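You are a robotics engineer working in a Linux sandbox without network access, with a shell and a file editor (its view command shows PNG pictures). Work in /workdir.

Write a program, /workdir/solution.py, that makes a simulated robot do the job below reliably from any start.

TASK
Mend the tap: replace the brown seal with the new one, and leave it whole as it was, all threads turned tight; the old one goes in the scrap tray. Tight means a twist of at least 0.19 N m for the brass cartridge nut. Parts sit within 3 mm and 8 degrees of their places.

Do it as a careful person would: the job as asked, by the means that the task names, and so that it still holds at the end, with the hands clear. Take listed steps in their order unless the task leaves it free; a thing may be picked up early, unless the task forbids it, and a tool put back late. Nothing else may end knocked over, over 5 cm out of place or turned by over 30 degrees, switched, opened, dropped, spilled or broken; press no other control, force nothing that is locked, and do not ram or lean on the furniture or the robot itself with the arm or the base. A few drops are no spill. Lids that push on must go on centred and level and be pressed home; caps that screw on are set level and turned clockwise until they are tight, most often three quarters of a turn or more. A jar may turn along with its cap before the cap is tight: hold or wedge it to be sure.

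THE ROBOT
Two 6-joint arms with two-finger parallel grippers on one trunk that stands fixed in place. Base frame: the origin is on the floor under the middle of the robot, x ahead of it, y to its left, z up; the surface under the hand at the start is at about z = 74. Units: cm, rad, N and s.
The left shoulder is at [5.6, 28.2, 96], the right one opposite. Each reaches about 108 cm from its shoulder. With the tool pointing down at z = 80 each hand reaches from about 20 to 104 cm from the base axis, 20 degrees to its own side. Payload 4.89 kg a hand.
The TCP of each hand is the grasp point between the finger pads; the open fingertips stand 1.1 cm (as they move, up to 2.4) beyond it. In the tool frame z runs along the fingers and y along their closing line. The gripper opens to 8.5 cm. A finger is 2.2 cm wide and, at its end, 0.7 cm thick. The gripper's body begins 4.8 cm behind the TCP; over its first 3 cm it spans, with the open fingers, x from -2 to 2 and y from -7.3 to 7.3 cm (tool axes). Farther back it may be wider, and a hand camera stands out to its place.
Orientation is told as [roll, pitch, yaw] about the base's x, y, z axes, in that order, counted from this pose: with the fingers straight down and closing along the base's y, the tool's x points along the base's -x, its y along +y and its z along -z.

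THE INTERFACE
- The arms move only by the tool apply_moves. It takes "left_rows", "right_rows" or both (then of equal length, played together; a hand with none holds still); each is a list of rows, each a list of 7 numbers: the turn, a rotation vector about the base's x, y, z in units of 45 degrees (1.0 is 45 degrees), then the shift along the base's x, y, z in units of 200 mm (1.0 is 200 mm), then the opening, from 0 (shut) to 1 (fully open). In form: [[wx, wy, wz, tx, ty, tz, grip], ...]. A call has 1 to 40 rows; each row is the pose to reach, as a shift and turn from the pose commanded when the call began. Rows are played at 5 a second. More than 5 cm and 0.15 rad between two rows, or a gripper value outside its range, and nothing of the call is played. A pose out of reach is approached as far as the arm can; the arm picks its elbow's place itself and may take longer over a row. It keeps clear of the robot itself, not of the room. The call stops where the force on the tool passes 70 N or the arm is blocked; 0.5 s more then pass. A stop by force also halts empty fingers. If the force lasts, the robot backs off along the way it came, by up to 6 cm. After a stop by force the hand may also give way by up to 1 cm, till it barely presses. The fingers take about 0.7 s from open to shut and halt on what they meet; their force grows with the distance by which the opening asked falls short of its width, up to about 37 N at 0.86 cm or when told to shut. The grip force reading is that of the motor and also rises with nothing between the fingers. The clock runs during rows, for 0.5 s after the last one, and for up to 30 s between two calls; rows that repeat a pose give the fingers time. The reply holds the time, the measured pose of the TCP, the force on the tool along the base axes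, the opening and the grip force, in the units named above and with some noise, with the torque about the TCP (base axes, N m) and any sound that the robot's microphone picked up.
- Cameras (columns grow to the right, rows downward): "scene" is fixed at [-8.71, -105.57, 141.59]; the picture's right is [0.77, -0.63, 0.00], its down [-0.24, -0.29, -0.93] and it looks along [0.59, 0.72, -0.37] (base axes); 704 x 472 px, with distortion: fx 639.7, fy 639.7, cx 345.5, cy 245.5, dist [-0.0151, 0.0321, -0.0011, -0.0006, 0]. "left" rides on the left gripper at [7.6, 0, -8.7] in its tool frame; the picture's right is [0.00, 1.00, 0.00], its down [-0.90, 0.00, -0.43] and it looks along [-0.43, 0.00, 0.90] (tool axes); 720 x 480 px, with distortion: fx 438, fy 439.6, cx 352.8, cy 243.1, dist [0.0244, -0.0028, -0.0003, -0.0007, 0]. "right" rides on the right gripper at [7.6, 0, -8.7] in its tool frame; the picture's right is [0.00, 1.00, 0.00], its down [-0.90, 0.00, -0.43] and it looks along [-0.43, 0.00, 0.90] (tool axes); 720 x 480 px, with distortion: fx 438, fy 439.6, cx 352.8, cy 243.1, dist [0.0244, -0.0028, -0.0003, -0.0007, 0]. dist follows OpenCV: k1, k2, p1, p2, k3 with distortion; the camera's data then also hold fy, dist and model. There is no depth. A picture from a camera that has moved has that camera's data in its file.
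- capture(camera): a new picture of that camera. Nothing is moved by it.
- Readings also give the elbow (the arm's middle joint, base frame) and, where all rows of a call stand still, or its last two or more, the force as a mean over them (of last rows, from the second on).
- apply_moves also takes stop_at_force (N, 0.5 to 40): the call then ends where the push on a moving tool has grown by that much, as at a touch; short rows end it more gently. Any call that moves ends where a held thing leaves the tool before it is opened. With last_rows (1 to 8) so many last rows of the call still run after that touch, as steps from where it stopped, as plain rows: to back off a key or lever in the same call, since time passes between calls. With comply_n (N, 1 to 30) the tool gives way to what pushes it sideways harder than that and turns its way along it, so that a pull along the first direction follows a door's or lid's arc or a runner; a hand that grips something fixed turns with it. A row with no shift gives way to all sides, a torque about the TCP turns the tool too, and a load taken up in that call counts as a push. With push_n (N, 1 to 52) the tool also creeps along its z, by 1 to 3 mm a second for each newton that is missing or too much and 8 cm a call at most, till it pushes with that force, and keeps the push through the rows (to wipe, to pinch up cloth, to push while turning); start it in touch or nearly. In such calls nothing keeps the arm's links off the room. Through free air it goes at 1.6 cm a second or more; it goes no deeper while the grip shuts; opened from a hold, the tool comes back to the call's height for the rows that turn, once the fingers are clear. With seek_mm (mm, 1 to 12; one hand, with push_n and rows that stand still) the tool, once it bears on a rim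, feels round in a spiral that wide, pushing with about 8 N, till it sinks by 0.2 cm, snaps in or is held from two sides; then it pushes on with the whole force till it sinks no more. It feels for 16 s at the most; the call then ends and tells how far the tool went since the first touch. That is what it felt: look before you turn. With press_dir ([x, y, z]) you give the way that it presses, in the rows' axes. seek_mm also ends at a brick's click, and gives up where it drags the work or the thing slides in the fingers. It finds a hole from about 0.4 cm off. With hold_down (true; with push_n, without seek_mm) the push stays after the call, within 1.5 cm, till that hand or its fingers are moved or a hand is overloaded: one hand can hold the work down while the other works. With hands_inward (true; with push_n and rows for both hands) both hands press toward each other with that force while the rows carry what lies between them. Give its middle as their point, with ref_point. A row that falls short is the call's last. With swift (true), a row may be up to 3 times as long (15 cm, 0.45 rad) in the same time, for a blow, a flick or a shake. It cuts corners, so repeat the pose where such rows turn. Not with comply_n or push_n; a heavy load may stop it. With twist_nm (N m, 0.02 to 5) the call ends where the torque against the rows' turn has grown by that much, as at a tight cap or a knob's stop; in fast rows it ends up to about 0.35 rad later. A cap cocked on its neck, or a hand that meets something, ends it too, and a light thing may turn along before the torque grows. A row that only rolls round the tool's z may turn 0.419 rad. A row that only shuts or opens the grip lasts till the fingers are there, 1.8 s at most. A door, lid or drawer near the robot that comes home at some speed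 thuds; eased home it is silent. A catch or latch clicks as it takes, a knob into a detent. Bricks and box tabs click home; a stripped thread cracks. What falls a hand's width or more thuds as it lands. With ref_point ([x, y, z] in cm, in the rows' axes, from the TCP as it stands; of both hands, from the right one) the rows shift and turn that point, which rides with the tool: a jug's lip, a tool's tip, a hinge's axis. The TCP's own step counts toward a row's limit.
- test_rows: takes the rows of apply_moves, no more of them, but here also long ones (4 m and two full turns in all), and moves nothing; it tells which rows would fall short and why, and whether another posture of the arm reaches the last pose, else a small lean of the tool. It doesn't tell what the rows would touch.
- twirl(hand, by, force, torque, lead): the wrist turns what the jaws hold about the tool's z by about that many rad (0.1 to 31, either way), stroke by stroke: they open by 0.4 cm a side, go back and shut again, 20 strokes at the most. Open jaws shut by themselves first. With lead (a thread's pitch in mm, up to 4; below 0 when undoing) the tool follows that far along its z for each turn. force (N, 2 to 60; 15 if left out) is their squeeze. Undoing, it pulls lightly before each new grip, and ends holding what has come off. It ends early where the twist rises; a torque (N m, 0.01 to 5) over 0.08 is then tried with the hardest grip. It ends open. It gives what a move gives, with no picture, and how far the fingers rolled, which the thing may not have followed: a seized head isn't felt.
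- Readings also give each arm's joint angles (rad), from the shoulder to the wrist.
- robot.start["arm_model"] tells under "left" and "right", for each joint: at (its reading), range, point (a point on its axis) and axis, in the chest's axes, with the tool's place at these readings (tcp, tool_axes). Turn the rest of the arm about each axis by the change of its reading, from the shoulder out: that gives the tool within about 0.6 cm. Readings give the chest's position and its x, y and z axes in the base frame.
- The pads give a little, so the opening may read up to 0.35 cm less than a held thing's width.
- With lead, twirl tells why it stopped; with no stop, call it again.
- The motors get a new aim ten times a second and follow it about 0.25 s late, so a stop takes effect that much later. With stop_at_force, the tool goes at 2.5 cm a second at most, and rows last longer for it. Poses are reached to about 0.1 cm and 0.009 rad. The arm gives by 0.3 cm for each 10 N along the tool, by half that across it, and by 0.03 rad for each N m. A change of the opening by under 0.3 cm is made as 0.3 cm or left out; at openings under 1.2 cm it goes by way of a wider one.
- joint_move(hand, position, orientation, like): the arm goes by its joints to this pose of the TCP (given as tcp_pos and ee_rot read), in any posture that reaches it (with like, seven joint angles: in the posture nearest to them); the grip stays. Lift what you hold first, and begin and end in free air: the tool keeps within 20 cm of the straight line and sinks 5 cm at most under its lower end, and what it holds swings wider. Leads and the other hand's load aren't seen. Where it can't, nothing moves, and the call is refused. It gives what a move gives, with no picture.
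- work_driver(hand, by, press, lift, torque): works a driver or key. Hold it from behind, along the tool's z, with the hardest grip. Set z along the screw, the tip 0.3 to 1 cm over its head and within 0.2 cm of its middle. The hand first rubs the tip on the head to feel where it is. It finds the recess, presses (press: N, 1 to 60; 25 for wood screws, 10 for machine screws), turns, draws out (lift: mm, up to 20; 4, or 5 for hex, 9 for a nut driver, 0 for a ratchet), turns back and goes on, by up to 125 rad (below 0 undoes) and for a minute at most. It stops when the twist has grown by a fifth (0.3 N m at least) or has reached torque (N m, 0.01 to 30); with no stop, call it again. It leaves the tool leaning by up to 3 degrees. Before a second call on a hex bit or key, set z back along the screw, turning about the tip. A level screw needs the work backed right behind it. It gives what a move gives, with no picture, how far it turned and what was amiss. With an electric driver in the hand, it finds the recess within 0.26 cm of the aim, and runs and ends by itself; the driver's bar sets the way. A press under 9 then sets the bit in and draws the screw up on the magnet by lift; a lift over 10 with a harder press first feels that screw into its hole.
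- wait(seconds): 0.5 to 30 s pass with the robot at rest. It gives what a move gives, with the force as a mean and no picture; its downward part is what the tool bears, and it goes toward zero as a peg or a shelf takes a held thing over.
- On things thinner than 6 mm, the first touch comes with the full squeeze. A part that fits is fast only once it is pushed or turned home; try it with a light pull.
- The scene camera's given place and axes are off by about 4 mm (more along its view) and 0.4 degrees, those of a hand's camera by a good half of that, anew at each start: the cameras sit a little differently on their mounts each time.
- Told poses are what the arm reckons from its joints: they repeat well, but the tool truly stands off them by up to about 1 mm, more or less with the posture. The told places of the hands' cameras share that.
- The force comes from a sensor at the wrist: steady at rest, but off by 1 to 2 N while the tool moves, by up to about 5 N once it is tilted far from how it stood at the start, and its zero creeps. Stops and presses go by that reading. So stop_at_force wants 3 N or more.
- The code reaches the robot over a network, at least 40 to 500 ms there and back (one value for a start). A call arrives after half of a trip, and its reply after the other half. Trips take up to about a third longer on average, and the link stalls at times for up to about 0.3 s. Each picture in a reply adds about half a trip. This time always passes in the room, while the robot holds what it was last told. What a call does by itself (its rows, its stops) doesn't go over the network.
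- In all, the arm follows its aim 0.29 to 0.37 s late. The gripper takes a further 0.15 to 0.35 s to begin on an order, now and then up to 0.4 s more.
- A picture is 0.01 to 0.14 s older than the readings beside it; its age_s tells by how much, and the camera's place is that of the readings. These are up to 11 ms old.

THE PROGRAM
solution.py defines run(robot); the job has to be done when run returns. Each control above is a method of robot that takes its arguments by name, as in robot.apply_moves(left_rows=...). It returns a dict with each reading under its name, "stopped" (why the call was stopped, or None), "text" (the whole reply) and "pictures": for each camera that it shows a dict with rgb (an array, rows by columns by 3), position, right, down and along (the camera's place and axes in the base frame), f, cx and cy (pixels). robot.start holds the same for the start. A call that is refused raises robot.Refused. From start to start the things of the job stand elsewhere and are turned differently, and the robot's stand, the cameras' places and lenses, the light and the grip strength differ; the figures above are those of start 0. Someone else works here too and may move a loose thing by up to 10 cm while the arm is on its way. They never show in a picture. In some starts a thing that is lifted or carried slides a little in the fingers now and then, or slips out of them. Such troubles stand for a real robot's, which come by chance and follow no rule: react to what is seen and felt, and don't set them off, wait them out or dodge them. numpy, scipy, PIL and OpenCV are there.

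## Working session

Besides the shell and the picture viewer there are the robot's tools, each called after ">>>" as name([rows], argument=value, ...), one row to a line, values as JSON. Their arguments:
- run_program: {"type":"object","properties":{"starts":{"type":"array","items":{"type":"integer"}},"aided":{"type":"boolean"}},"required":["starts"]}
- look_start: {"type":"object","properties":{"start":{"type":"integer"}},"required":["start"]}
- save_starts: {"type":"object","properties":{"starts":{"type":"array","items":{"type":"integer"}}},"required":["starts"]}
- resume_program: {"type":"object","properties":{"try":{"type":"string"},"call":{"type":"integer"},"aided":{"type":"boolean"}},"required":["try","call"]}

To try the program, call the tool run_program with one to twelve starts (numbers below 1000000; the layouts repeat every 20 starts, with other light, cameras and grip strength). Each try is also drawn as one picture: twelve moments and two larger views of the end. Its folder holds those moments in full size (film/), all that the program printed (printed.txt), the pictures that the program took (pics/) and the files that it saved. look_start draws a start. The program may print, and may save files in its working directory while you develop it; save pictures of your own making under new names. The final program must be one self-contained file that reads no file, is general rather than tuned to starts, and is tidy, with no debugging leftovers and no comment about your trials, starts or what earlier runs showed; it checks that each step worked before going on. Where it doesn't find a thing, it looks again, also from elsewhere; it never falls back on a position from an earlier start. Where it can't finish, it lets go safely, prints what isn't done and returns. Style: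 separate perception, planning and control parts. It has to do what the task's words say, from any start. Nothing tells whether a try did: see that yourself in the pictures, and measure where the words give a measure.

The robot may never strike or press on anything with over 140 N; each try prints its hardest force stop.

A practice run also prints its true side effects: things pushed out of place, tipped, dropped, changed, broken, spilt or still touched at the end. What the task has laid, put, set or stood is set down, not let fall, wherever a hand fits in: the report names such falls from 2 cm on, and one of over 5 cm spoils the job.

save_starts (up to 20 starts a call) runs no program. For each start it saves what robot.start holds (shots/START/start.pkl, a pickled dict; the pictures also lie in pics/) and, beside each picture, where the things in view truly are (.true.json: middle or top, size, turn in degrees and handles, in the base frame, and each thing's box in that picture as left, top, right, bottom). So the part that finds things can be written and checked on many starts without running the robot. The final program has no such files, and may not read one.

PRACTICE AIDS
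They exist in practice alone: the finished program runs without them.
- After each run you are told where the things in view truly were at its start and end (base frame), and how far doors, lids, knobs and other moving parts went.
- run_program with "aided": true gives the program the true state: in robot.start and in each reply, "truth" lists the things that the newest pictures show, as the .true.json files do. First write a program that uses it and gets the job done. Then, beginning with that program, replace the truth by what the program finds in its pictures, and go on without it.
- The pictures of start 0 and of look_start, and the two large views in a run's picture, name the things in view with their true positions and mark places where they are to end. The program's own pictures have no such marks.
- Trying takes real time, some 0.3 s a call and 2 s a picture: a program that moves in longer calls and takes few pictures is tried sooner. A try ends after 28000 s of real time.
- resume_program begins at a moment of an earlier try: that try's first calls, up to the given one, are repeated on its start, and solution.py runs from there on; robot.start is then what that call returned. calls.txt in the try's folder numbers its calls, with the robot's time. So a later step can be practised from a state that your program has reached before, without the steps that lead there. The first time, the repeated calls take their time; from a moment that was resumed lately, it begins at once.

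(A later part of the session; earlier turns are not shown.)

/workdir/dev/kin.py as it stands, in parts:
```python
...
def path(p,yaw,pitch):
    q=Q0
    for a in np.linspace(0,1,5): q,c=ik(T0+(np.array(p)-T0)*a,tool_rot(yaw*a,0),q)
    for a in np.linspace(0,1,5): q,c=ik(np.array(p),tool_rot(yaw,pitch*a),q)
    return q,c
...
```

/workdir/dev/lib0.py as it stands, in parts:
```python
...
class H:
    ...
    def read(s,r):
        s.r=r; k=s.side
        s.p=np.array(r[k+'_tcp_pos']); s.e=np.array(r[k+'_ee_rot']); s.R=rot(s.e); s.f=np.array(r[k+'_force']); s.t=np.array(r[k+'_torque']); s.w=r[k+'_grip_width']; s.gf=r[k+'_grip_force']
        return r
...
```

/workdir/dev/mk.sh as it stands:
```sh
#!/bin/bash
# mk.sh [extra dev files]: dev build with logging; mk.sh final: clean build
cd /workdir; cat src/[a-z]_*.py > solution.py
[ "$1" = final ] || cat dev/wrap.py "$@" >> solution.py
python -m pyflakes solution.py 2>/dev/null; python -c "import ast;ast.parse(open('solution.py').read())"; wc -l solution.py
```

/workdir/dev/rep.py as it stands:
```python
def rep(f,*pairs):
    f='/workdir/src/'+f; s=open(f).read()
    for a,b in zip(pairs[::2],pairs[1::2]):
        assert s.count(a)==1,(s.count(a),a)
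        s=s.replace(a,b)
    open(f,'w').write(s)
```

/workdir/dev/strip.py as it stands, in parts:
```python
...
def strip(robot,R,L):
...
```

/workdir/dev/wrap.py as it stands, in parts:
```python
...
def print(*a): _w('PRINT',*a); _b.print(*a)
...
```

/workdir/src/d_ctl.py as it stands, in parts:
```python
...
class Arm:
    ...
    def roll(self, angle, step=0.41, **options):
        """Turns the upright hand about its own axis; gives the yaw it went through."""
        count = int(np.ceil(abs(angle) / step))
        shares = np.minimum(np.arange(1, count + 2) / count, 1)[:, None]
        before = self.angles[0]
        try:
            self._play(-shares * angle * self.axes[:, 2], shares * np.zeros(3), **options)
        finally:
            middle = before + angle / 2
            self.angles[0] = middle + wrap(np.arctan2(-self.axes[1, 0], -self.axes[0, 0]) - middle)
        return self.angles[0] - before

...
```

```bash
cd /workdir && python - <<'E'
import sys; sys.path.insert(0,'dev')
from rep import rep
rep('d_ctl.py',"count = int(np.ceil(abs(angle) / step))","count = max(int(np.ceil(abs(angle) / step)), 1)")
E
dev/mk.sh
cat > dev/sum.py <<'E'
import sys,glob,re,os,numpy as np
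# sum.py runprefix...: digest of dev logs
for pre in sys.argv[1:]:
  for d in sorted(glob.glob(f'/workdir/runs/{pre}*')):
    if not os.path.exists(d+'/log.txt'): continue
    L=open(d+'/log.txt').read().splitlines()
    sc={}
    for l in L:
        m=re.match(r'\s+SEE (.*?) \[[-\d., ]+\] L.*score ([-\d.]+)(?: err\[(.*?), (.*?)\])?',l)
        if m: sc.setdefault(m[1].strip("[]'"),[]).append((float(m[2]),np.hypot(float(m[3]),float(m[4])) if m[3] else np.nan))
    print(os.path.basename(d),' '.join(f"{k[:9]}:"+'/'.join(f'{s*100:.0f}'+('' if not e>0.3 else f'({e:.1f})') for s,e in v) for k,v in sc.items()))
    nut=[re.search(r'tz(\S+)',l)[1] for l in L if ' snug_up ' in l]
    print('   nut',nut[-4:], 'snap' if any('snap' in l and 'press_lever' in l for l in L) else 'NO SNAP', 'lower calls',sum(' lower ' in l for l in L))
E
```

```text
1094 solution.py
```

>>> run_program(starts=[0,1,2,4,5,6,7,8,9,10], aided=true)

```text
start 0: the program ran to its end; ended at 787 s after 384 calls; force stops 0; side effects: none; picture: runs/040_start0/film.png
truly, at the start (base frame, cm): new seal middle [73.6, -24.3, 75.7], turned -114.0 degrees; chrome spout middle [65.0, 7.6, 81.0], turned -140.0 degrees; white bearing ring middle [68.0, 4.0, 83.2], turned -90.0 degrees; chrome dome middle [68.0, 4.0, 85.4], turned -90.0 degrees; tap lever middle [64.7, 4.0, 88.7], turned -90.0 degrees; brown seal middle [68.0, 4.0, 79.0], turned -90.0 degrees; scrap tray top [71.0, 34.0, 74.4], turned -90.0 degrees; scrap tray middle [71.0, 34.0, 75.2], turned -90.0 degrees; seal rest middle [73.6, -24.3, 74.7], turned -114.0 degrees
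truly, at the end (base frame, cm): new seal middle [68.0, 4.0, 79.0], turned -87.0 degrees; chrome spout middle [65.1, 7.6, 81.0], turned -141.0 degrees; white bearing ring middle [68.0, 4.0, 83.2], turned -91.0 degrees; chrome dome middle [68.0, 4.0, 85.4], turned -98.0 degrees; tap lever middle [64.7, 4.0, 88.7], turned -90.0 degrees; brown seal middle [71.3, 33.3, 74.7], turned -90.0 degrees; scrap tray top [71.0, 34.0, 74.4], turned -90.0 degrees; flow meter middle [61.2, 60.9, 79.3], turned -90.0 degrees; flow meter middle [61.2, 67.5, 79.3], turned -90.0 degrees; brass air vent middle [67.6, 60.9, 79.1], turned -90.0 degrees; flow meter middle [61.2, 74.1, 79.3], turned -90.0 degrees; brass air vent middle [67.6, 67.5, 79.1], turned -90.0 degrees
dome: it slipped out of the fingers; looking for it
take_off dome: the fingers did not find it; trying again
dome: the fingers did not find it; looking for it
The tap is mended and the old seal lies in the scrap tray.

start 1: the program ran to its end; ended at 727 s after 332 calls; force stops 0; side effects: none; picture: runs/040_start1/film.png
truly, at the start (base frame, cm): new seal middle [65.6, -23.4, 75.7], turned -105.0 degrees; chrome spout middle [65.0, -2.4, 81.0], turned -140.0 degrees; white bearing ring middle [68.0, -6.0, 83.2], turned -90.0 degrees; chrome dome middle [68.0, -6.0, 85.4], turned -90.0 degrees; tap lever middle [64.7, -6.0, 88.7], turned -90.0 degrees; brown seal middle [68.0, -6.0, 79.0], turned -90.0 degrees; scrap tray top [71.0, 24.0, 74.4], turned -90.0 degrees; seal rest middle [65.6, -23.4, 74.7], turned -105.0 degrees
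truly, at the end (base frame, cm): chrome spout middle [65.1, -2.5, 81.0], turned -141.0 degrees; chrome dome middle [68.0, -6.0, 85.3], turned -90.0 degrees; tap lever middle [64.7, -6.0, 88.7], turned -90.0 degrees; brown seal middle [71.1, 23.2, 74.7], turned -90.0 degrees; scrap tray top [71.0, 24.0, 74.4], turned -90.0 degrees; flow meter middle [61.2, 50.9, 79.3], turned -90.0 degrees; brass air vent middle [67.6, 50.9, 79.1], turned -90.0 degrees
The tap is mended and the old seal lies in the scrap tray.

start 2: the program ran to its end; ended at 800 s after 324 calls; force stops 0; side effects: none; picture: runs/040_start2/film.png
truly, at the start (base frame, cm): new seal middle [58.6, -19.0, 75.7], turned -89.0 degrees; chrome spout middle [65.0, 2.6, 81.0], turned -140.0 degrees; white bearing ring middle [68.0, -1.0, 83.2], turned -90.0 degrees; chrome dome middle [68.0, -1.0, 85.4], turned -90.0 degrees; tap lever middle [64.7, -1.0, 88.7], turned -90.0 degrees; brown seal middle [68.0, -1.0, 79.0], turned -90.0 degrees; scrap tray top [71.0, 29.0, 74.4], turned -90.0 degrees; seal rest middle [58.6, -19.0, 74.7], turned -89.0 degrees
truly, at the end (base frame, cm): new seal middle [68.0, -1.1, 79.0], turned -91.0 degrees; chrome spout middle [65.1, 2.6, 81.0], turned -142.0 degrees; chrome dome middle [68.0, -0.9, 85.3], turned -90.0 degrees; tap lever middle [64.7, -1.0, 88.7], turned -90.0 degrees; brown seal middle [70.8, 28.0, 74.7], turned -90.0 degrees; scrap tray top [71.1, 29.0, 74.4], turned -90.0 degrees; flow meter middle [61.2, 55.9, 79.3], turned -90.0 degrees; flow meter middle [61.2, 62.5, 79.3], turned -90.0 degrees; brass air vent middle [67.6, 55.9, 79.1], turned -90.0 degrees; brass air vent middle [67.6, 62.5, 79.1], turned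 -90.0 degrees
The tap is mended and the old seal lies in the scrap tray.

start 4: the program ran to its end; ended at 779 s after 353 calls; force stops 0; side effects: none; picture: runs/040_start4/film.png
truly, at the start (base frame, cm): new seal middle [72.3, -26.9, 75.7], turned -111.0 degrees; chrome spout middle [65.0, -2.4, 81.0], turned -140.0 degrees; white bearing ring middle [68.0, -5.9, 83.2], turned -90.0 degrees; chrome dome middle [68.0, -6.0, 85.4], turned -90.0 degrees; tap lever middle [64.7, -6.0, 88.7], turned -90.0 degrees; brown seal middle [68.0, -6.0, 79.0], turned -90.0 degrees; scrap tray top [71.0, 24.0, 74.4], turned -90.0 degrees; scrap tray middle [71.0, 24.0, 75.2], turned -90.0 degrees; seal rest middle [72.3, -26.9, 74.7], turned -111.0 degrees
truly, at the end (base frame, cm): new seal middle [68.0, -6.0, 79.0], turned -88.0 degrees; chrome spout middle [65.1, -2.4, 81.0], turned -140.0 degrees; white bearing ring middle [68.0, -6.0, 83.2], turned -90.0 degrees; chrome dome middle [68.0, -6.0, 85.4], turned -89.0 degrees; tap lever middle [64.7, -5.9, 88.7], turned -91.0 degrees; brown seal middle [71.1, 23.3, 74.7], turned -90.0 degrees; scrap tray top [71.0, 24.0, 74.4], turned -90.0 degrees
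put_on lever: it slipped out of the fingers; trying again
The tap is mended and the old seal lies in the scrap tray.

start 5: the program ran to its end; ended at 769 s after 322 calls; force stops 0; side effects: none; picture: runs/040_start5/film.png
truly, at the start (base frame, cm): new seal middle [57.0, -24.3, 75.7], turned -86.0 degrees; chrome spout middle [65.0, -2.4, 81.0], turned -140.0 degrees; white bearing ring middle [68.0, -6.0, 83.2], turned -90.0 degrees; chrome dome middle [68.0, -6.0, 85.4], turned -90.0 degrees; tap lever middle [64.7, -6.0, 88.7], turned -90.0 degrees; brown seal middle [68.0, -6.0, 79.0], turned -90.0 degrees; scrap tray top [71.0, 24.0, 74.4], turned -90.0 degrees; seal rest middle [57.0, -24.3, 74.7], turned -86.0 degrees; tap leaflet middle [87.3, -31.6, 87.3], turned -101.0 degrees; scrap tray middle [71.0, 24.0, 75.2], turned -90.0 degrees
truly, at the end (base frame, cm): new seal middle [68.0, -6.1, 79.0], turned -90.0 degrees; chrome spout middle [65.1, -2.4, 81.0], turned -141.0 degrees; chrome dome middle [68.0, -6.0, 85.3], turned -90.0 degrees; tap lever middle [64.7, -5.9, 88.7], turned -91.0 degrees; brown seal middle [71.1, 23.0, 74.7], turned -90.0 degrees; scrap tray top [71.0, 24.0, 74.4], turned -90.0 degrees; flow meter middle [61.2, 57.5, 79.3], turned -90.0 degrees; flow meter middle [61.2, 50.9, 79.3], turned -90.0 degrees; flow meter middle [61.2, 64.1, 79.3], turned -90.0 degrees; brass air vent middle [67.6, 57.5, 79.1], turned -90.0 degrees; brass air vent middle [67.6, 50.9, 79.1], turned -90.0 degrees; flow meter middle [67.6, 64.1, 79.3], turned -90.0 degrees
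The tap is mended and the old seal lies in the scrap tray.

start 6: the program ran to its end; ended at 696 s after 327 calls; force stops 0; side effects: none; picture: runs/040_start6/film.png
truly, at the start (base frame, cm): new seal middle [59.0, -25.1, 75.7], turned -51.0 degrees; chrome spout middle [70.0, -7.4, 81.0], turned -140.0 degrees; white bearing ring middle [73.0, -10.9, 83.2], turned -90.0 degrees; chrome dome middle [73.0, -11.0, 85.4], turned -90.0 degrees; tap lever middle [69.7, -11.0, 88.7], turned -90.0 degrees; brown seal middle [73.0, -11.0, 79.0], turned -90.0 degrees; scrap tray top [76.0, 19.0, 74.4], turned -90.0 degrees; seal rest middle [59.0, -25.1, 74.7], turned -51.0 degrees
truly, at the end (base frame, cm): new seal middle [73.0, -11.0, 79.0], turned -90.0 degrees; chrome spout middle [70.1, -7.4, 81.0], turned -141.0 degrees; white bearing ring middle [73.0, -11.0, 83.2], turned -90.0 degrees; chrome dome middle [73.0, -11.0, 85.4], turned -90.0 degrees; tap lever middle [69.7, -10.9, 88.7], turned -91.0 degrees; brown seal middle [76.7, 18.0, 74.7], turned -89.0 degrees; scrap tray top [76.0, 19.0, 74.4], turned -90.0 degrees; flow meter middle [66.2, 45.9, 79.3], turned -90.0 degrees
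The tap is mended and the old seal lies in the scrap tray.

start 7: the program ran to its end; ended at 1043 s after 442 calls; force stops 0; side effects: none; picture: runs/040_start7/film.png
truly, at the start (base frame, cm): new seal middle [61.0, -12.2, 75.7], turned -58.0 degrees; chrome spout middle [65.0, 12.6, 81.0], turned -140.0 degrees; white bearing ring middle [68.0, 9.0, 83.2], turned -90.0 degrees; chrome dome middle [68.0, 9.0, 85.4], turned -90.0 degrees; tap lever middle [64.7, 9.0, 88.7], turned -90.0 degrees; brown seal middle [68.0, 9.0, 79.0], turned -90.0 degrees; scrap tray top [71.0, 39.0, 74.4], turned -90.0 degrees; scrap tray middle [71.0, 39.0, 75.2], turned -90.0 degrees; flow meter middle [61.2, 65.9, 79.3], turned -90.0 degrees; brass air vent middle [67.6, 65.9, 79.1], turned -90.0 degrees; seal rest middle [61.0, -12.2, 74.7], turned -58.0 degrees
truly, at the end (base frame, cm): new seal middle [68.0, 8.9, 84.3], turned -91.0 degrees; chrome spout middle [53.1, 22.6, 75.7], turned -140.0 degrees; white bearing ring middle [55.0, 8.0, 74.3], turned -91.0 degrees; chrome dome middle [40.0, 27.9, 75.8], turned -90.0 degrees; blue cartridge middle [68.0, 9.0, 86.0], turned -90.0 degrees; brass cartridge nut middle [44.0, 17.0, 75.5], turned -100.0 degrees; tap lever middle [40.8, 5.9, 75.3], turned -90.0 degrees; brown seal middle [71.1, 37.9, 74.7], turned -90.0 degrees; scrap tray top [71.0, 39.0, 74.4], turned -90.0 degrees; flow meter middle [61.2, 65.9, 79.3], turned -90.0 degrees; flow meter middle [61.2, 72.5, 79.3], turned -90.0 degrees; brass air vent middle [67.6, 65.9, 79.1], turned -90.0 degrees
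fit_new_seal : it did not go down the column; trying again
fit_new_seal : it is neither on the bench nor on its seat; trying again
fit_new_seal : it is neither on the bench nor on its seat; trying again
fit_new_seal : it is neither on the bench nor on its seat; trying again
fit_new_seal : it is neither on the bench nor on its seat; trying again
fit_new_seal : it is neither on the bench nor on its seat; trying again
Stopped: too many setbacks. Not done: fit the new seal; put the spout back; put the bearing ring back; put the nut back; put the dome back; put the lever back.

start 8: the program ran to its end; ended at 726 s after 331 calls; force stops 0; side effects: none; picture: runs/040_start8/film.png
truly, at the start (base frame, cm): new seal middle [55.7, -20.5, 75.7], turned -120.0 degrees; chrome spout middle [65.0, 12.6, 81.0], turned -140.0 degrees; white bearing ring middle [68.0, 9.0, 83.2], turned -90.0 degrees; chrome dome middle [68.0, 9.0, 85.4], turned -90.0 degrees; tap lever middle [64.7, 9.0, 88.7], turned -90.0 degrees; brown seal middle [68.0, 9.0, 79.0], turned -90.0 degrees; scrap tray top [71.0, 39.0, 74.4], turned -90.0 degrees; seal rest middle [55.7, -20.5, 74.7], turned -120.0 degrees
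truly, at the end (base frame, cm): brown seal middle [71.2, 37.8, 74.7], turned -89.0 degrees; scrap tray top [71.0, 39.0, 74.4], turned -90.0 degrees
The tap is mended and the old seal lies in the scrap tray.

start 9: the program ran to its end; ended at 797 s after 409 calls; force stops 0; side effects: none; picture: runs/040_start9/film.png
truly, at the start (base frame, cm): new seal middle [66.4, -29.7, 75.7], turned -87.0 degrees; chrome spout middle [60.0, 2.6, 81.0], turned -140.0 degrees; white bearing ring middle [63.0, -1.0, 83.2], turned -90.0 degrees; chrome dome middle [63.0, -1.0, 85.4], turned -90.0 degrees; tap lever middle [59.7, -1.0, 88.7], turned -90.0 degrees; brown seal middle [63.0, -1.0, 79.0], turned -90.0 degrees; scrap tray top [66.0, 29.0, 74.4], turned -90.0 degrees; tap leaflet middle [82.7, -25.7, 87.3], turned -93.0 degrees; seal rest middle [66.4, -29.7, 74.7], turned -87.0 degrees; scrap tray middle [66.0, 29.0, 75.2], turned -90.0 degrees; flow meter middle [56.2, 55.9, 79.3], turned -90.0 degrees; brass air vent middle [62.6, 55.9, 79.1], turned -90.0 degrees
truly, at the end (base frame, cm): new seal middle [63.0, -1.2, 84.4], turned -88.0 degrees; chrome spout middle [48.1, 12.6, 75.7], turned -141.0 degrees; white bearing ring middle [49.9, -2.0, 74.3], turned -90.0 degrees; chrome dome middle [35.0, 18.0, 75.8], turned -90.0 degrees; blue cartridge middle [63.0, -1.0, 86.0], turned -90.0 degrees; brass cartridge nut middle [39.1, 6.9, 75.5], turned -100.0 degrees; tap lever middle [35.7, -4.0, 75.3], turned -90.0 degrees; brown seal middle [66.2, 27.9, 74.7], turned -89.0 degrees; scrap tray top [66.0, 29.0, 74.4], turned -90.0 degrees; flow meter middle [56.2, 55.9, 79.3], turned -90.0 degrees; flow meter middle [56.2, 62.5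, 79.3], turned -90.0 degrees; brass air vent middle [62.6, 55.9, 79.1], turned -90.0 degrees; brass air vent middle [62.6, 62.5, 79.1], turned -90.0 degrees; parts block middle [62.5, 62.5, 75.3], turned -90.0 degrees; dial thermometer middle [69.2, 58.5, 77.8], turned -90.0 degrees
fit_new_seal : it did not go down the column; trying again
fit_new_seal : it is neither on the bench nor on its seat; trying again
fit_new_seal : it is neither on the bench nor on its seat; trying again
fit_new_seal : it is neither on the bench nor on its seat; trying again
fit_new_seal : it is neither on the bench nor on its seat; trying again
fit_new_seal : it is neither on the bench nor on its seat; trying again
Stopped: too many setbacks. Not done: fit the new seal; put the spout back; put the bearing ring back; put the nut back; put the dome back; put the lever back.

start 10: the program ran to its end; ended at 692 s after 332 calls; force stops 0; side effects: none; picture: runs/040_start10/film.png
truly, at the start (base frame, cm): new seal middle [53.3, -14.1, 75.7], turned -93.0 degrees; chrome spout middle [60.0, 7.6, 81.0], turned -140.0 degrees; white bearing ring middle [63.0, 4.0, 83.2], turned -90.0 degrees; chrome dome middle [63.0, 4.0, 85.4], turned -90.0 degrees; tap lever middle [59.7, 4.0, 88.7], turned -90.0 degrees; brown seal middle [63.0, 4.0, 79.0], turned -90.0 degrees; scrap tray top [66.0, 34.0, 74.4], turned -90.0 degrees; seal rest middle [53.3, -14.1, 74.7], turned -93.0 degrees
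truly, at the end (base frame, cm): chrome spout middle [60.1, 7.5, 81.0], turned -141.0 degrees; chrome dome middle [63.0, 4.0, 85.3], turned -91.0 degrees; tap lever middle [59.7, 4.1, 88.7], turned -91.0 degrees; brown seal middle [66.1, 32.9, 74.7], turned -91.0 degrees; scrap tray top [66.0, 34.0, 74.4], turned -90.0 degrees; flow meter middle [56.2, 60.9, 79.3], turned -90.0 degrees; flow meter middle [56.2, 67.5, 79.3], turned -90.0 degrees; brass air vent middle [62.6, 60.9, 79.1], turned -90.0 degrees; brass air vent middle [62.6, 67.5, 79.1], turned -90.0 degrees; flow meter middle [62.6, 74.1, 79.3], turned -90.0 degrees; dial thermometer middle [69.2, 63.5, 77.8], turned -90.0 degrees; parts block middle [62.5, 67.5, 75.3], turned -90.0 degrees
put_on lever: it slipped out of the fingers; trying again
The tap is mended and the old seal lies in the scrap tray.
```

```bash
cd /workdir && python dev/sum.py 040 | cut -c1-520; for s in 7 9 8; do echo == $s; awk '/STEP fit_new_seal/{p=1} /STEP put_on|PRINT/{if(p)exit} p' runs/040_start$s/log.txt | tail -n +8 | cut -c1-230 | awk 'NR<22 || NR%6==0'; done
```

```text
040_start0 PLATE:75 lever:81/87/86(0.3)/92/95/92 scrap tra:52(3.3)/91(0.4)/95/97 seal rest:53/68 dome:10(55.1)/11(33.2)/66/72/11(46.0)/54/66/69 old seal:93/93 new seal:100/97 CARTRIDGE:97 spout:95 bearing r:100 nut:88
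   nut ['0.34', '0.35', '0.57', '0.67'] snap lower calls 35
040_start1 PLATE:68 lever:85/86/73/95/98/94 scrap tra:77/94/95 seal rest:72(0.4)/77 old seal:88/88 new seal:100/96 CARTRIDGE:91 spout:91 bearing r:97 nut:87 dome:66
   nut ['0.03', '0.37', '0.42', '0.63'] snap lower calls 14
040_start10 PLATE:66 lever:77(0.4)/81(0.5)/68(0.4)/92/98/78(0.4)/93/91 scrap tra:89(1.2)/99/99/99 seal rest:87(0.5)/81 old seal:87/87 new seal:100/87 CARTRIDGE:95 spout:89 bearing r:94 nut:89 dome:63
   nut ['0.04', '0.03', '0.6', '0.64'] snap lower calls 8
040_start2 PLATE:72 lever:86/81/62/93/96/93 scrap tra:75(0.6)/98/98 seal rest:81/73 old seal:75/77 new seal:100/97 CARTRIDGE:93 spout:91 bearing r:98 nut:88 dome:69
   nut ['0.06', '0.02', '0.64', '0.87'] snap lower calls 6
040_start4 PLATE:67 lever:79/84(0.3)/65(0.3)/91/88/0(35.4)/0/72(0.3)/88/90 scrap tra:74(0.4)/99/99 seal rest:52(0.9)/75/76 old seal:84/86 new seal:100/98 CARTRIDGE:96 spout:86 bearing r:98 nut:89 dome:52
   nut ['0.02', '0.34', '0.49', '0.54'] snap lower calls 18
040_start5 PLATE:68 lever:77(0.5)/86(0.4)/84(0.6)/93/99/92 scrap tra:79(0.4)/99/99 seal rest:82(0.7)/76 old seal:68/71(0.3) new seal:100/99 CARTRIDGE:96 spout:95 bearing r:98 nut:89 dome:64
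   nut ['0.04', '-0.03', '0.49', '0.58'] snap lower calls 11
040_start6 PLATE:59 lever:82/76/71/93/98/93 scrap tra:79(0.4)/99(0.7)/99(0.7)/99(0.8) seal rest:80/76 old seal:83(0.6)/83(0.6) new seal:100/96 CARTRIDGE:92 spout:95 bearing r:98 nut:89 dome:70
   nut ['0.33', '0.33', '0.61', '0.56'] snap lower calls 16
040_start7 PLATE:89 lever:82/83/70/91 scrap tra:20(4.8)/56(2.5)/99/99/99 seal rest:85/79/94/94/93/93/94 old seal:65/70 new seal:100/97/16(11.2)/23(6.1)/24(5.6)/19(6.2)/20(3.4)/10(44.3)/15(5.9)/17(21.1)/23(6.2)/20(9.9)/11(11.1)/21(6.2)/25(5.6)/19(6.2)/18(6.5)/9(43.7)/14(3.3)/19(3.3)/20(6.2)/33(6.4)/13(11.0)/22(6.1)/26(5.7)/19(6.2)/17(3.4)/8(44.0)/16(5.9)/21(3.3)/22(6.2)/31(6.5)/16(10.9)/22(6.1)/24(5.6)/19(6.1)/20(3.4)/10(44.3)/14(3.3)/18(22.0)/20(6.4)/27(6.4)/13(11.1)/21(6.1)/24(5.7)/19(6.2)/18(6.5)/8(43.6)/14(5.9)/
   nut [] NO SNAP lower calls 79
040_start8 PLATE:90 lever:80(0.4)/76(0.4)/81/87/100/84 scrap tra:27(3.5)/51(2.6)/97/97/97 seal rest:82(0.6)/75 old seal:81/82(0.3) new seal:100/97 CARTRIDGE:93 spout:96 bearing r:100 nut:89 dome:64
   nut ['0.04', '-0.01', '0.5', '0.53'] snap lower calls 12
040_start9 PLATE:53 lever:78/72/76/87 scrap tra:91(0.6)/97/97 seal rest:66/75/92/91/91/91/92 old seal:77/79 new seal:100/94/18(38.5)/27(39.4)/25(5.9)/19(4.1)/17(5.3)/9(44.4)/18(5.2)/26(39.3)/23(6.0)/34(6.0)/17(37.2)/27(39.4)/23(5.9)/20(4.1)/18(6.5)/10(44.2)/19(5.2)/26(39.3)/22(6.0)/21(9.8)/18(38.5)/27(39.4)/24(5.8)/18(4.1)/18(6.5)/6(43.7)/18(5.2)/26(39.3)/24(6.0)/19(9.7)/16(38.9)/26(39.4)/23(5.8)/18(6.2)/18(5.3)/8(43.7)/17(5.2)/25(39.3)/23(6.0)/28(6.0)/18(36.8)/25(39.4)/22(5.8)/18(6.2)/17(6.5)/11(44.3)/18(5.2)/25(3
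   nut [] NO SNAP lower calls 80
== 7
158 R look_closely 382.0 p[61.19, -12.28, 83.1] e[-0.0, 0.0, 0.0] f[0.1, 0.4, -0.4] tz-0.01 a8.5 w8.52 g0.1 [61.0, -12.2, 75.7] T0 Y-148 in[0.18, 0.11, 7.4]  
159 LOOK fit_new_seal>pick_new_seal>find>look_closely
  SEE new seal [60.95, -12.27] L75.4 h180.0 score 1.00 err[0.03, -0.04] -32.0 T0 z75.7
160 R pick_new_seal 384.6 p[61.17, -12.27, 94.98] e[0.01, -0.0, 0.0] f[0.3, 0.5, -1.1] tz-0.01 a8.5 w8.52 g0.1 [61.0, -12.2, 75.7] T0 Y-148 in[0.21, -0.1, 19.28]  
161 R pick_new_seal 389.1 p[61.62, -13.02, 95.04] e[0.0, 0.9, -1.01] f[2.6, 0.3, -2.1] tz0.22 a7.0 w7.0 g0.1 [61.0, -12.2, 75.7] T0 Y-148 in[-14.53, -0.09, 12.81]  
162 R pick_new_seal 391.7 p[61.5, -13.11, 81.45] e[0.0, 0.9, -1.01] f[2.6, -0.2, -1.8] tz0.19 a7.0 w7.0 g0.0 [61.0, -12.2, 75.7] T0 Y-148 in[-3.86, 0.06, 4.38]  
163 R pick_new_seal 393.1 p[61.58, -13.07, 81.55] e[0.0, 0.9, -1.01] f[2.4, -0.2, -1.8] tz0.18 a7.0 w7.0 g0.1 [61.0, -12.2, 75.7] T0 Y-148 in[-3.94, -0.03, 4.45]  
164 R pick_new_seal 396.7 p[61.58, -13.06, 76.95] e[0.0, 0.9, -1.01] f[2.6, -0.1, -1.8] tz0.2 a7.0 w7.0 g0.0 [61.0, -12.2, 75.7] T0 Y-148 in[-0.34, -0.03, 1.59]  
165 R pick_new_seal 399.2 p[61.59, -13.07, 76.97] e[0.0, 0.9, -1.01] f[2.5, -0.1, -1.1] tz0.2 a3.2 w3.36 g3.1 [61.0, -12.1, 75.7] T0 Y-148 in[-0.29, 0.02, 1.68]  
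166 R pick_new_seal 400.9 p[61.59, -13.07, 76.97] e[0.0, 0.9, -1.01] f[2.4, 0.0, -0.9] tz0.18 a3.2 w3.36 g3.6 [61.0, -12.1, 75.7] T0 Y-148 in[-0.29, 0.02, 1.68]  
167 R pick_new_seal 403.1 p[61.6, -13.09, 78.47] e[0.0, 0.9, -1.01] f[2.4, -0.2, -2.7] tz0.17 a3.2 w3.36 g3.2 [61.0, -12.1, 77.2] T0 Y-148 in[-0.28, 0.02, 1.7]  
168 R fit_new_seal 405.5 p[61.6, -13.11, 94.95] e[0.0, 0.9, -1.01] f[2.5, -0.2, -2.6] tz0.18 a3.2 w3.36 g3.2 [61.0, -12.1, 93.7] T0 Y-148 in[-0.25, 0.03, 1.7]  
169 R fit_new_seal 408.4 p[67.94, 8.04, 95.05] e[0.0, 0.9, -1.56] f[1.3, -0.2, -2.0] tz0.09 a3.2 w3.36 g3.0 [68.0, 9.2, 93.8] T0 Y-180 in[-0.25, 0.06, 1.69]  
170 R fit_new_seal 410.0 p[67.94, 8.02, 91.7] e[-0.01, 0.9, -1.59] f[1.5, -0.1, -1.7] tz0.12 a3.2 w3.36 g3.2 [68.0, 9.2, 90.5] T1 Y179 in[-0.21, 0.07, 1.67]  
171 R fit_new_seal 412.2 p[67.97, 8.02, 89.07] e[-0.01, 0.9, -1.59] f[1.8, -0.3, -1.6] tz0.16 a3.2 w5.28 g32.5 [68.0, 9.0, 88.0] T2 Y179 in[-0.23, 0.04, 1.43]  
172 LOOK fit_new_seal
  SEE new seal [68.03, 8.91] L87.7 h-171.5 score 0.97 err[0.06, -0.14] 9.5 T2 z88.1
  SEE ['CARTRIDGE_TOP'] [68.03, 8.82] L87.5 h-161.1 score 0.92 
173 R fit_new_seal 414.3 p[67.94, 7.9, 89.05] e[-0.01, 0.9, -1.59] f[1.2, 0.0, -1.6] tz0.09 a3.2 w5.28 g32.7 [68.0, 8.8, 88.1] T2 Y179 in[-0.19, 0.06, 1.3]  
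174 R lower 417.3 p[67.97, 7.95, 85.93] e[-0.01, 0.9, -1.59] f[1.3, 0.0, -2.0] tz0.09 a3.2 w5.28 g33.1 [68.0, 8.8, 84.9] T6 Y179 in[-0.28, 0.04, 1.31] SR 11  force on the tool changed by as much as was 
175 R lower 419.0 p[67.95, 7.92, 85.75] e[-0.01, 0.9, -1.59] f[1.2, 0.1, -1.9] tz0.1 a3.2 w5.28 g33.1 [68.0, 8.9, 84.7] T6 Y179 in[-0.22, 0.05, 1.42]  
178 R lower 423.4 p[67.96, 8.02, 85.32] e[-0.01, 0.91, -1.58] f[1.7, 1.5, -4.6] tz0.14 a3.2 w5.28 g32.7 [68.0, 8.9, 84.3] T14 Y179 in[-0.26, 0.05, 1.32] SR 3  force on the tool changed by as much as was  
184 R lower 432.3 p[67.95, 8.04, 85.28] e[-0.0, 0.91, -1.58] f[1.4, 0.3, -1.3] tz0.15 a3.2 w5.28 g33.0 [68.0, 8.9, 84.3] T15 Y179 in[-0.24, 0.05, 1.28] SR 3  force on the tool changed by as much as was  
190 R lower 441.2 p[67.97, 8.05, 85.29] e[-0.0, 0.91, -1.58] f[0.7, 0.4, -1.5] tz0.12 a3.2 w5.28 g32.7 [68.0, 8.9, 84.3] T15 Y179 in[-0.25, 0.03, 1.28] SR 3  force on the tool changed by as much as was  
196 R lower 450.1 p[67.87, 8.03, 85.66] e[-0.0, 0.9, -1.58] f[6.1, -0.7, -2.0] tz0.12 a3.2 w5.28 g33.2 [67.9, 8.9, 84.7] T15 Y179 in[-0.21, 0.03, 1.28]  
202 R lower 459.1 p[67.94, 8.05, 85.69] e[-0.0, 0.9, -1.58] f[1.2, -0.5, -1.9] tz0.09 a3.2 w5.28 g32.9 [68.0, 8.9, 84.7] T15 Y179 in[-0.25, 0.06, 1.28]  
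208 R lower 468.0 p[67.93, 7.91, 85.44] e[-0.0, 0.9, -1.57] f[3.8, 1.7, 1.4] tz0.08 a3.2 w5.28 g33.0 [68.0, 8.8, 84.5] T19 Y179 in[-0.18, 0.07, 1.28]  
214 R lower 476.6 p[67.92, 7.88, 85.53] e[-0.01, 0.89, -1.58] f[5.0, 4.7, -6.3] tz0.09 a3.2 w5.28 g32.8 [68.0, 8.8, 84.5] T18 Y179 in[-0.22, 0.09, 1.36] SR 3  force on the tool changed by as much as was  
220 R lower 485.8 p[67.97, 7.93, 85.42] e[-0.0, 0.9, -1.57] f[1.7, 1.0, -0.2] tz0.13 a3.2 w5.28 g33.2 [68.0, 8.8, 84.4] T19 Y179 in[-0.26, 0.03, 1.31] SR 3  force on the tool changed by as much as was  
226 R lower 494.7 p[67.95, 7.99, 85.32] e[-0.01, 0.9, -1.57] f[0.8, 0.5, -0.3] tz0.11 a3.2 w5.28 g32.6 [68.0, 8.9, 84.3] T19 Y179 in[-0.23, 0.06, 1.35] SR 3  force on the tool changed by as much as was  
232 R lower 503.7 p[67.98, 7.91, 85.52] e[-0.01, 0.9, -1.57] f[-0.8, 1.8, -0.6] tz0.1 a3.2 w5.28 g32.3 [68.0, 8.8, 84.6] T19 Y179 in[-0.17, 0.03, 1.27]  
238 R lower 512.7 p[67.95, 7.97, 85.76] e[-0.0, 0.9, -1.57] f[1.1, -0.9, -1.4] tz0.09 a3.2 w5.28 g33.1 [68.0, 8.9, 84.8] T19 Y179 in[-0.18, 0.05, 1.32]  
244 R lower 521.8 p[67.93, 8.11, 85.16] e[-0.0, 0.9, -1.57] f[2.0, -2.6, 0.4] tz0.06 a3.2 w5.28 g32.8 [68.0, 9.0, 84.2] T12 Y179 in[-0.2, 0.07, 1.29]  
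250 R lower 530.4 p[67.9, 8.02, 85.5] e[0.02, 0.91, -1.56] f[3.1, 0.4, -1.3] tz0.07 a3.2 w5.28 g32.5 [68.0, 8.9, 84.5] T12 Y179 in[-0.25, 0.09, 1.31] SR 3  force on the tool changed by as much as was  
== 9
155 R look_closely 342.6 p[66.31, -29.83, 83.11] e[0.01, 0.0, 0.0] f[0.3, -1.3, -0.7] tz-0.01 a8.5 w8.51 g0.0 [66.4, -29.7, 75.7] T0 Y-177 in[-0.09, 0.08, 7.41]  
156 LOOK fit_new_seal>pick_new_seal>find>look_closely
  SEE new seal [66.41, -29.82] L75.4 h-178.0 score 1.00 err[-0.06, -0.07] -1.0 T0 z75.7
157 R pick_new_seal 344.7 p[66.32, -29.85, 94.98] e[-0.0, 0.0, 0.0] f[0.2, -1.2, -0.5] tz-0.01 a8.5 w8.51 g0.2 [66.4, -29.7, 75.7] T0 Y-177 in[-0.16, 0.19, 19.28]  
158 R pick_new_seal 349.7 p[66.38, -30.72, 95.07] e[-0.0, 0.9, -1.53] f[0.7, 0.5, 0.7] tz0.11 a7.0 w7.0 g0.1 [66.4, -29.7, 75.7] T0 Y-177 in[-14.55, 0.12, 12.82]  
159 R pick_new_seal 352.1 p[66.41, -30.72, 81.41] e[0.01, 0.9, -1.53] f[1.1, 0.5, 0.8] tz0.15 a7.0 w7.0 g0.0 [66.4, -29.7, 75.7] T0 Y-177 in[-3.83, -0.01, 4.35]  
160 R pick_new_seal 353.3 p[66.33, -30.83, 81.5] e[-0.0, 0.9, -1.53] f[0.9, 0.5, 0.6] tz0.11 a7.0 w7.0 g0.1 [66.4, -29.7, 75.7] T0 Y-177 in[-3.84, 0.13, 4.49]  
161 R pick_new_seal 354.5 p[66.41, -30.73, 81.53] e[-0.0, 0.9, -1.53] f[1.2, 0.6, 0.7] tz0.15 a7.0 w7.0 g0.1 [66.4, -29.7, 75.7] T0 Y-177 in[-3.92, 0.05, 4.43]  
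162 R pick_new_seal 357.9 p[66.43, -30.74, 76.97] e[-0.0, 0.9, -1.53] f[1.2, 0.6, 0.6] tz0.14 a7.0 w7.0 g0.1 [66.4, -29.7, 75.7] T0 Y-177 in[-0.35, 0.02, 1.6]  
163 R pick_new_seal 359.9 p[66.45, -30.75, 77.05] e[-0.0, 0.9, -1.53] f[1.1, 0.0, 3.1] tz0.14 a3.2 w3.33 g4.2 [66.4, -29.6, 75.7] T0 Y-177 in[-0.34, -0.0, 1.74]  
164 R pick_new_seal 361.3 p[66.45, -30.75, 77.05] e[-0.0, 0.9, -1.53] f[1.1, 0.2, 3.0] tz0.12 a3.2 w3.33 g3.4 [66.4, -29.6, 75.7] T0 Y-177 in[-0.34, -0.0, 1.74]  
165 R pick_new_seal 363.3 p[66.42, -30.74, 78.45] e[-0.0, 0.9, -1.53] f[1.1, 0.6, 0.3] tz0.12 a3.2 w3.33 g3.4 [66.4, -29.6, 77.1] T0 Y-177 in[-0.35, 0.03, 1.73]  
166 R fit_new_seal 365.5 p[66.39, -30.77, 95.01] e[0.01, 0.9, -1.52] f[1.2, 0.6, 0.2] tz0.12 a3.2 w3.33 g3.5 [66.3, -29.6, 93.7] T0 Y-177 in[-0.3, -0.05, 1.73]  
167 R fit_new_seal 368.5 p[62.97, -1.96, 95.01] e[-0.0, 0.9, -1.58] f[0.9, 0.1, 0.6] tz0.09 a3.2 w3.33 g3.7 [63.0, -0.8, 93.7] T0 Y-180 in[-0.31, 0.03, 1.72]  
168 R fit_new_seal 369.9 p[63.07, -1.97, 91.68] e[-0.0, 0.9, -1.58] f[1.2, 0.6, 1.0] tz0.14 a3.2 w3.33 g3.3 [63.1, -0.8, 90.4] T0 Y-180 in[-0.27, 0.03, 1.71]  
169 R fit_new_seal 371.9 p[63.04, -1.98, 89.07] e[-0.0, 0.9, -1.57] f[1.5, 0.8, 0.6] tz0.18 a3.2 w5.24 g38.2 [63.0, -1.1, 87.9] T1 Y-180 in[-0.37, -0.04, 1.42]  
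170 LOOK fit_new_seal
  SEE new seal [62.91, -1.2] L87.7 h-153.9 score 0.94 err[-0.03, -0.06] 26.1 T1 z87.9
  SEE ['CARTRIDGE_TOP'] [62.83, -1.26] L87.5 h-161.4 score 0.96 
171 R fit_new_seal 373.4 p[63.03, -2.06, 89.09] e[-0.0, 0.9, -1.58] f[1.5, 0.9, 0.7] tz0.2 a3.2 w5.29 g37.8 [63.0, -1.2, 88.0] T1 Y-180 in[-0.32, -0.03, 1.35]  
172 R lower 376.2 p[62.91, -2.0, 85.98] e[-0.0, 0.9, -1.58] f[1.4, 0.5, 0.5] tz0.15 a3.2 w5.29 g38.0 [62.9, -1.2, 84.9] T3 Y-180 in[-0.34, -0.01, 1.3] SR 10  force on the tool changed by as much as was 
175 R lower 380.1 p[62.98, -2.01, 85.69] e[0.01, 0.9, -1.57] f[1.2, 3.9, 3.0] tz0.13 a3.2 w5.29 g37.4 [63.0, -1.2, 84.5] T10 Y-179 in[-0.43, 0.01, 1.37]  
181 R lower 387.5 p[63.07, -1.89, 85.99] e[0.0, 0.9, -1.57] f[0.9, 0.1, 0.8] tz0.14 a3.2 w5.29 g37.3 [63.1, -1.1, 84.8] T12 Y-179 in[-0.43, 0.03, 1.36] SR 3  force on the tool changed by as much as was  
187 R lower 395.4 p[63.0, -1.85, 85.32] e[0.01, 0.9, -1.57] f[0.8, 0.9, 5.2] tz0.17 a3.2 w5.29 g37.7 [63.0, -1.0, 84.2] T13 Y-179 in[-0.34, -0.01, 1.36]  
193 R lower 402.8 p[63.0, -1.88, 85.36] e[-0.0, 0.9, -1.57] f[2.1, 1.1, 0.4] tz0.18 a3.2 w5.29 g38.1 [63.0, -1.0, 84.2] T13 Y-180 in[-0.36, 0.0, 1.41] SR 3  force on the tool changed by as much as was  
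199 R lower 410.2 p[62.96, -1.96, 85.71] e[0.0, 0.9, -1.57] f[5.1, 4.0, 0.6] tz0.16 a3.2 w5.29 g37.7 [63.0, -1.1, 84.6] T13 Y-179 in[-0.33, 0.04, 1.36]  
205 R lower 417.8 p[62.99, -2.01, 85.56] e[0.0, 0.9, -1.57] f[1.9, 1.3, 0.7] tz0.14 a3.2 w5.29 g38.2 [63.0, -1.2, 84.4] T18 Y-179 in[-0.4, 0.01, 1.36]  
211 R lower 425.3 p[63.01, -1.95, 85.85] e[0.0, 0.9, -1.57] f[0.5, 0.4, 0.6] tz0.08 a3.2 w5.29 g37.6 [63.0, -1.1, 84.7] T18 Y-179 in[-0.37, -0.01, 1.38]  
217 R lower 432.9 p[62.98, -2.04, 85.51] e[0.01, 0.9, -1.56] f[0.3, 3.8, 4.9] tz0.14 a3.2 w5.29 g37.7 [63.0, -1.2, 84.4] T19 Y-179 in[-0.35, 0.02, 1.35]  
223 R lower 440.5 p[63.01, -1.96, 85.4] e[0.01, 0.9, -1.57] f[0.4, 0.8, 5.3] tz0.15 a3.2 w5.29 g38.1 [63.0, -1.1, 84.3] T19 Y-179 in[-0.33, -0.02, 1.36]  
229 R lower 448.0 p[63.03, -2.03, 85.6] e[0.0, 0.9, -1.57] f[1.1, 0.8, 0.1] tz0.13 a3.2 w5.29 g37.4 [63.0, -1.2, 84.5] T19 Y-179 in[-0.34, -0.03, 1.33] SR 2  force on the tool changed by as much as was  
235 R lower 455.4 p[63.0, -1.96, 85.44] e[0.0, 0.9, -1.57] f[1.4, 1.2, 0.7] tz0.15 a3.2 w5.29 g37.5 [63.0, -1.1, 84.3] T19 Y-179 in[-0.36, -0.0, 1.38] SR 2  force on the tool changed by as much as was  
241 R lower 463.0 p[62.93, -1.85, 85.64] e[0.01, 0.89, -1.57] f[3.9, -1.9, 0.1] tz0.11 a3.2 w5.29 g37.6 [62.9, -1.1, 84.5] T13 Y-179 in[-0.42, -0.04, 1.3]  
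247 R lower 470.6 p[62.99, -1.84, 85.31] e[0.0, 0.9, -1.57] f[1.6, 1.0, 3.3] tz0.13 a3.2 w5.29 g38.0 [63.0, -1.0, 84.2] T13 Y-179 in[-0.34, 0.01, 1.35]  
253 R fit_new_seal 479.6 p[62.57, -2.08, 94.94] e[-0.01, 0.9, -1.58] f[1.0, 0.7, 0.0] tz0.11 a6.5 w6.55 g0.0 [63.0, -1.2, 84.4] T21 Y-178 in[-7.69, 0.53, 7.26]  
== 8
161 R look_closely 358.0 p[55.67, -20.32, 83.15] e[0.0, -0.0, 0.01] f[-0.1, -0.1, -0.3] tz0.0 a8.5 w8.53 g0.1 [55.7, -20.5, 75.7] T0 Y150 in[0.01, -0.2, 7.45]  
162 LOOK fit_new_seal>pick_new_seal>find>look_closely
  SEE new seal [55.37, -20.28] L75.4 h-178.0 score 1.00 err[-0.06, 0.17] 32.0 T0 z75.7
163 R pick_new_seal 360.4 p[55.69, -20.37, 94.92] e[0.0, 0.0, -0.0] f[0.2, 0.2, 0.0] tz0.0 a8.5 w8.53 g0.0 [55.7, -20.5, 75.7] T0 Y150 in[-0.05, -0.13, 19.22]  
164 R pick_new_seal 365.5 p[55.26, -20.96, 95.0] e[-0.0, 0.72, -1.68] f[1.5, -1.8, 0.3] tz0.17 a7.0 w7.0 g0.0 [55.7, -20.5, 75.7] T0 Y150 in[-12.36, 0.42, 14.83]  
165 R pick_new_seal 367.5 p[55.16, -21.25, 95.04] e[-0.0, 0.9, -2.09] f[2.4, -4.1, 0.4] tz0.48 a7.0 w7.0 g0.0 [55.7, -20.5, 75.7] T0 Y150 in[-14.62, 0.12, 12.7]  
166 R pick_new_seal 369.9 p[55.17, -21.2, 81.44] e[-0.0, 0.9, -2.09] f[2.2, -3.9, 0.7] tz0.46 a7.0 w7.0 g0.0 [55.7, -20.5, 75.7] T0 Y150 in[-3.97, 0.12, 4.24]  
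167 R pick_new_seal 373.5 p[55.14, -21.16, 76.97] e[-0.0, 0.9, -2.09] f[2.7, -4.1, 0.3] tz0.51 a7.0 w7.0 g0.2 [55.7, -20.5, 75.7] T0 Y150 in[-0.47, 0.16, 1.45]  
168 R pick_new_seal 376.0 p[55.13, -21.17, 77.01] e[-0.0, 0.9, -2.09] f[2.4, -4.2, 1.8] tz0.48 a3.2 w3.33 g3.3 [55.6, -20.4, 75.7] T0 Y150 in[-0.47, 0.03, 1.52]  
169 R pick_new_seal 377.4 p[55.13, -21.17, 77.01] e[-0.0, 0.9, -2.09] f[2.4, -4.1, 1.8] tz0.48 a3.2 w3.33 g3.3 [55.6, -20.4, 75.7] T0 Y150 in[-0.47, 0.03, 1.52]  
170 R pick_new_seal 379.6 p[55.18, -21.16, 78.51] e[-0.0, 0.9, -2.09] f[2.7, -4.0, 0.0] tz0.49 a3.2 w3.33 g3.4 [55.6, -20.4, 77.2] T0 Y150 in[-0.49, -0.01, 1.49]  
171 R fit_new_seal 381.8 p[55.15, -21.18, 94.99] e[0.0, 0.9, -2.1] f[2.4, -4.3, 0.0] tz0.47 a3.2 w3.33 g3.6 [55.6, -20.4, 93.7] T0 Y150 in[-0.44, -0.0, 1.51]  
172 R fit_new_seal 385.1 p[67.95, 8.1, 94.99] e[0.0, 0.9, -1.57] f[1.2, -2.4, -0.4] tz0.14 a3.2 w3.33 g3.7 [68.0, 9.0, 93.7] T0 Y-180 in[-0.45, 0.05, 1.51]  
173 R fit_new_seal 386.6 p[67.97, 8.01, 91.69] e[0.0, 0.9, -1.57] f[1.2, -1.9, -0.2] tz0.14 a3.2 w3.33 g3.1 [68.0, 8.9, 90.4] T0 Y-180 in[-0.46, 0.03, 1.5]  
174 R fit_new_seal 388.7 p[68.01, 8.01, 89.09] e[0.0, 0.9, -1.57] f[1.4, -2.3, -0.3] tz0.17 a3.2 w5.24 g39.8 [68.0, 8.7, 88.0] T1 Y-180 in[-0.43, -0.01, 1.22]  
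175 LOOK fit_new_seal
  SEE new seal [68.05, 8.89] L87.7 h-179.0 score 0.97 err[-0.0, 0.02] 1.0 T1 z88.0
  SEE ['CARTRIDGE_TOP'] [67.99, 9.23] L87.5 h-126.0 score 0.93 
176 R fit_new_seal 390.4 p[67.94, 8.31, 89.1] e[0.0, 0.9, -1.57] f[1.6, -2.6, -0.2] tz0.19 a3.2 w5.27 g40.4 [68.0, 9.0, 88.0] T1 Y-180 in[-0.43, 0.06, 1.22]  
177 R lower 396.2 p[67.95, 8.34, 80.07] e[0.0, 0.9, -1.57] f[1.4, -2.1, 0.3] tz0.18 a3.2 w5.27 g39.7 [68.0, 9.0, 79.0] T0 Y-180 in[-0.43, 0.05, 1.18] SR 25  force on the tool changed by as much as was 
178 R fit_new_seal 398.1 p[67.95, 8.35, 80.07] e[0.0, 0.9, -1.57] f[1.5, -2.0, 0.0] tz0.18 a6.5 w6.56 g0.0 [68.0, 9.0, 78.9] T0 Y-180 in[-0.51, 0.05, 1.24]  
```

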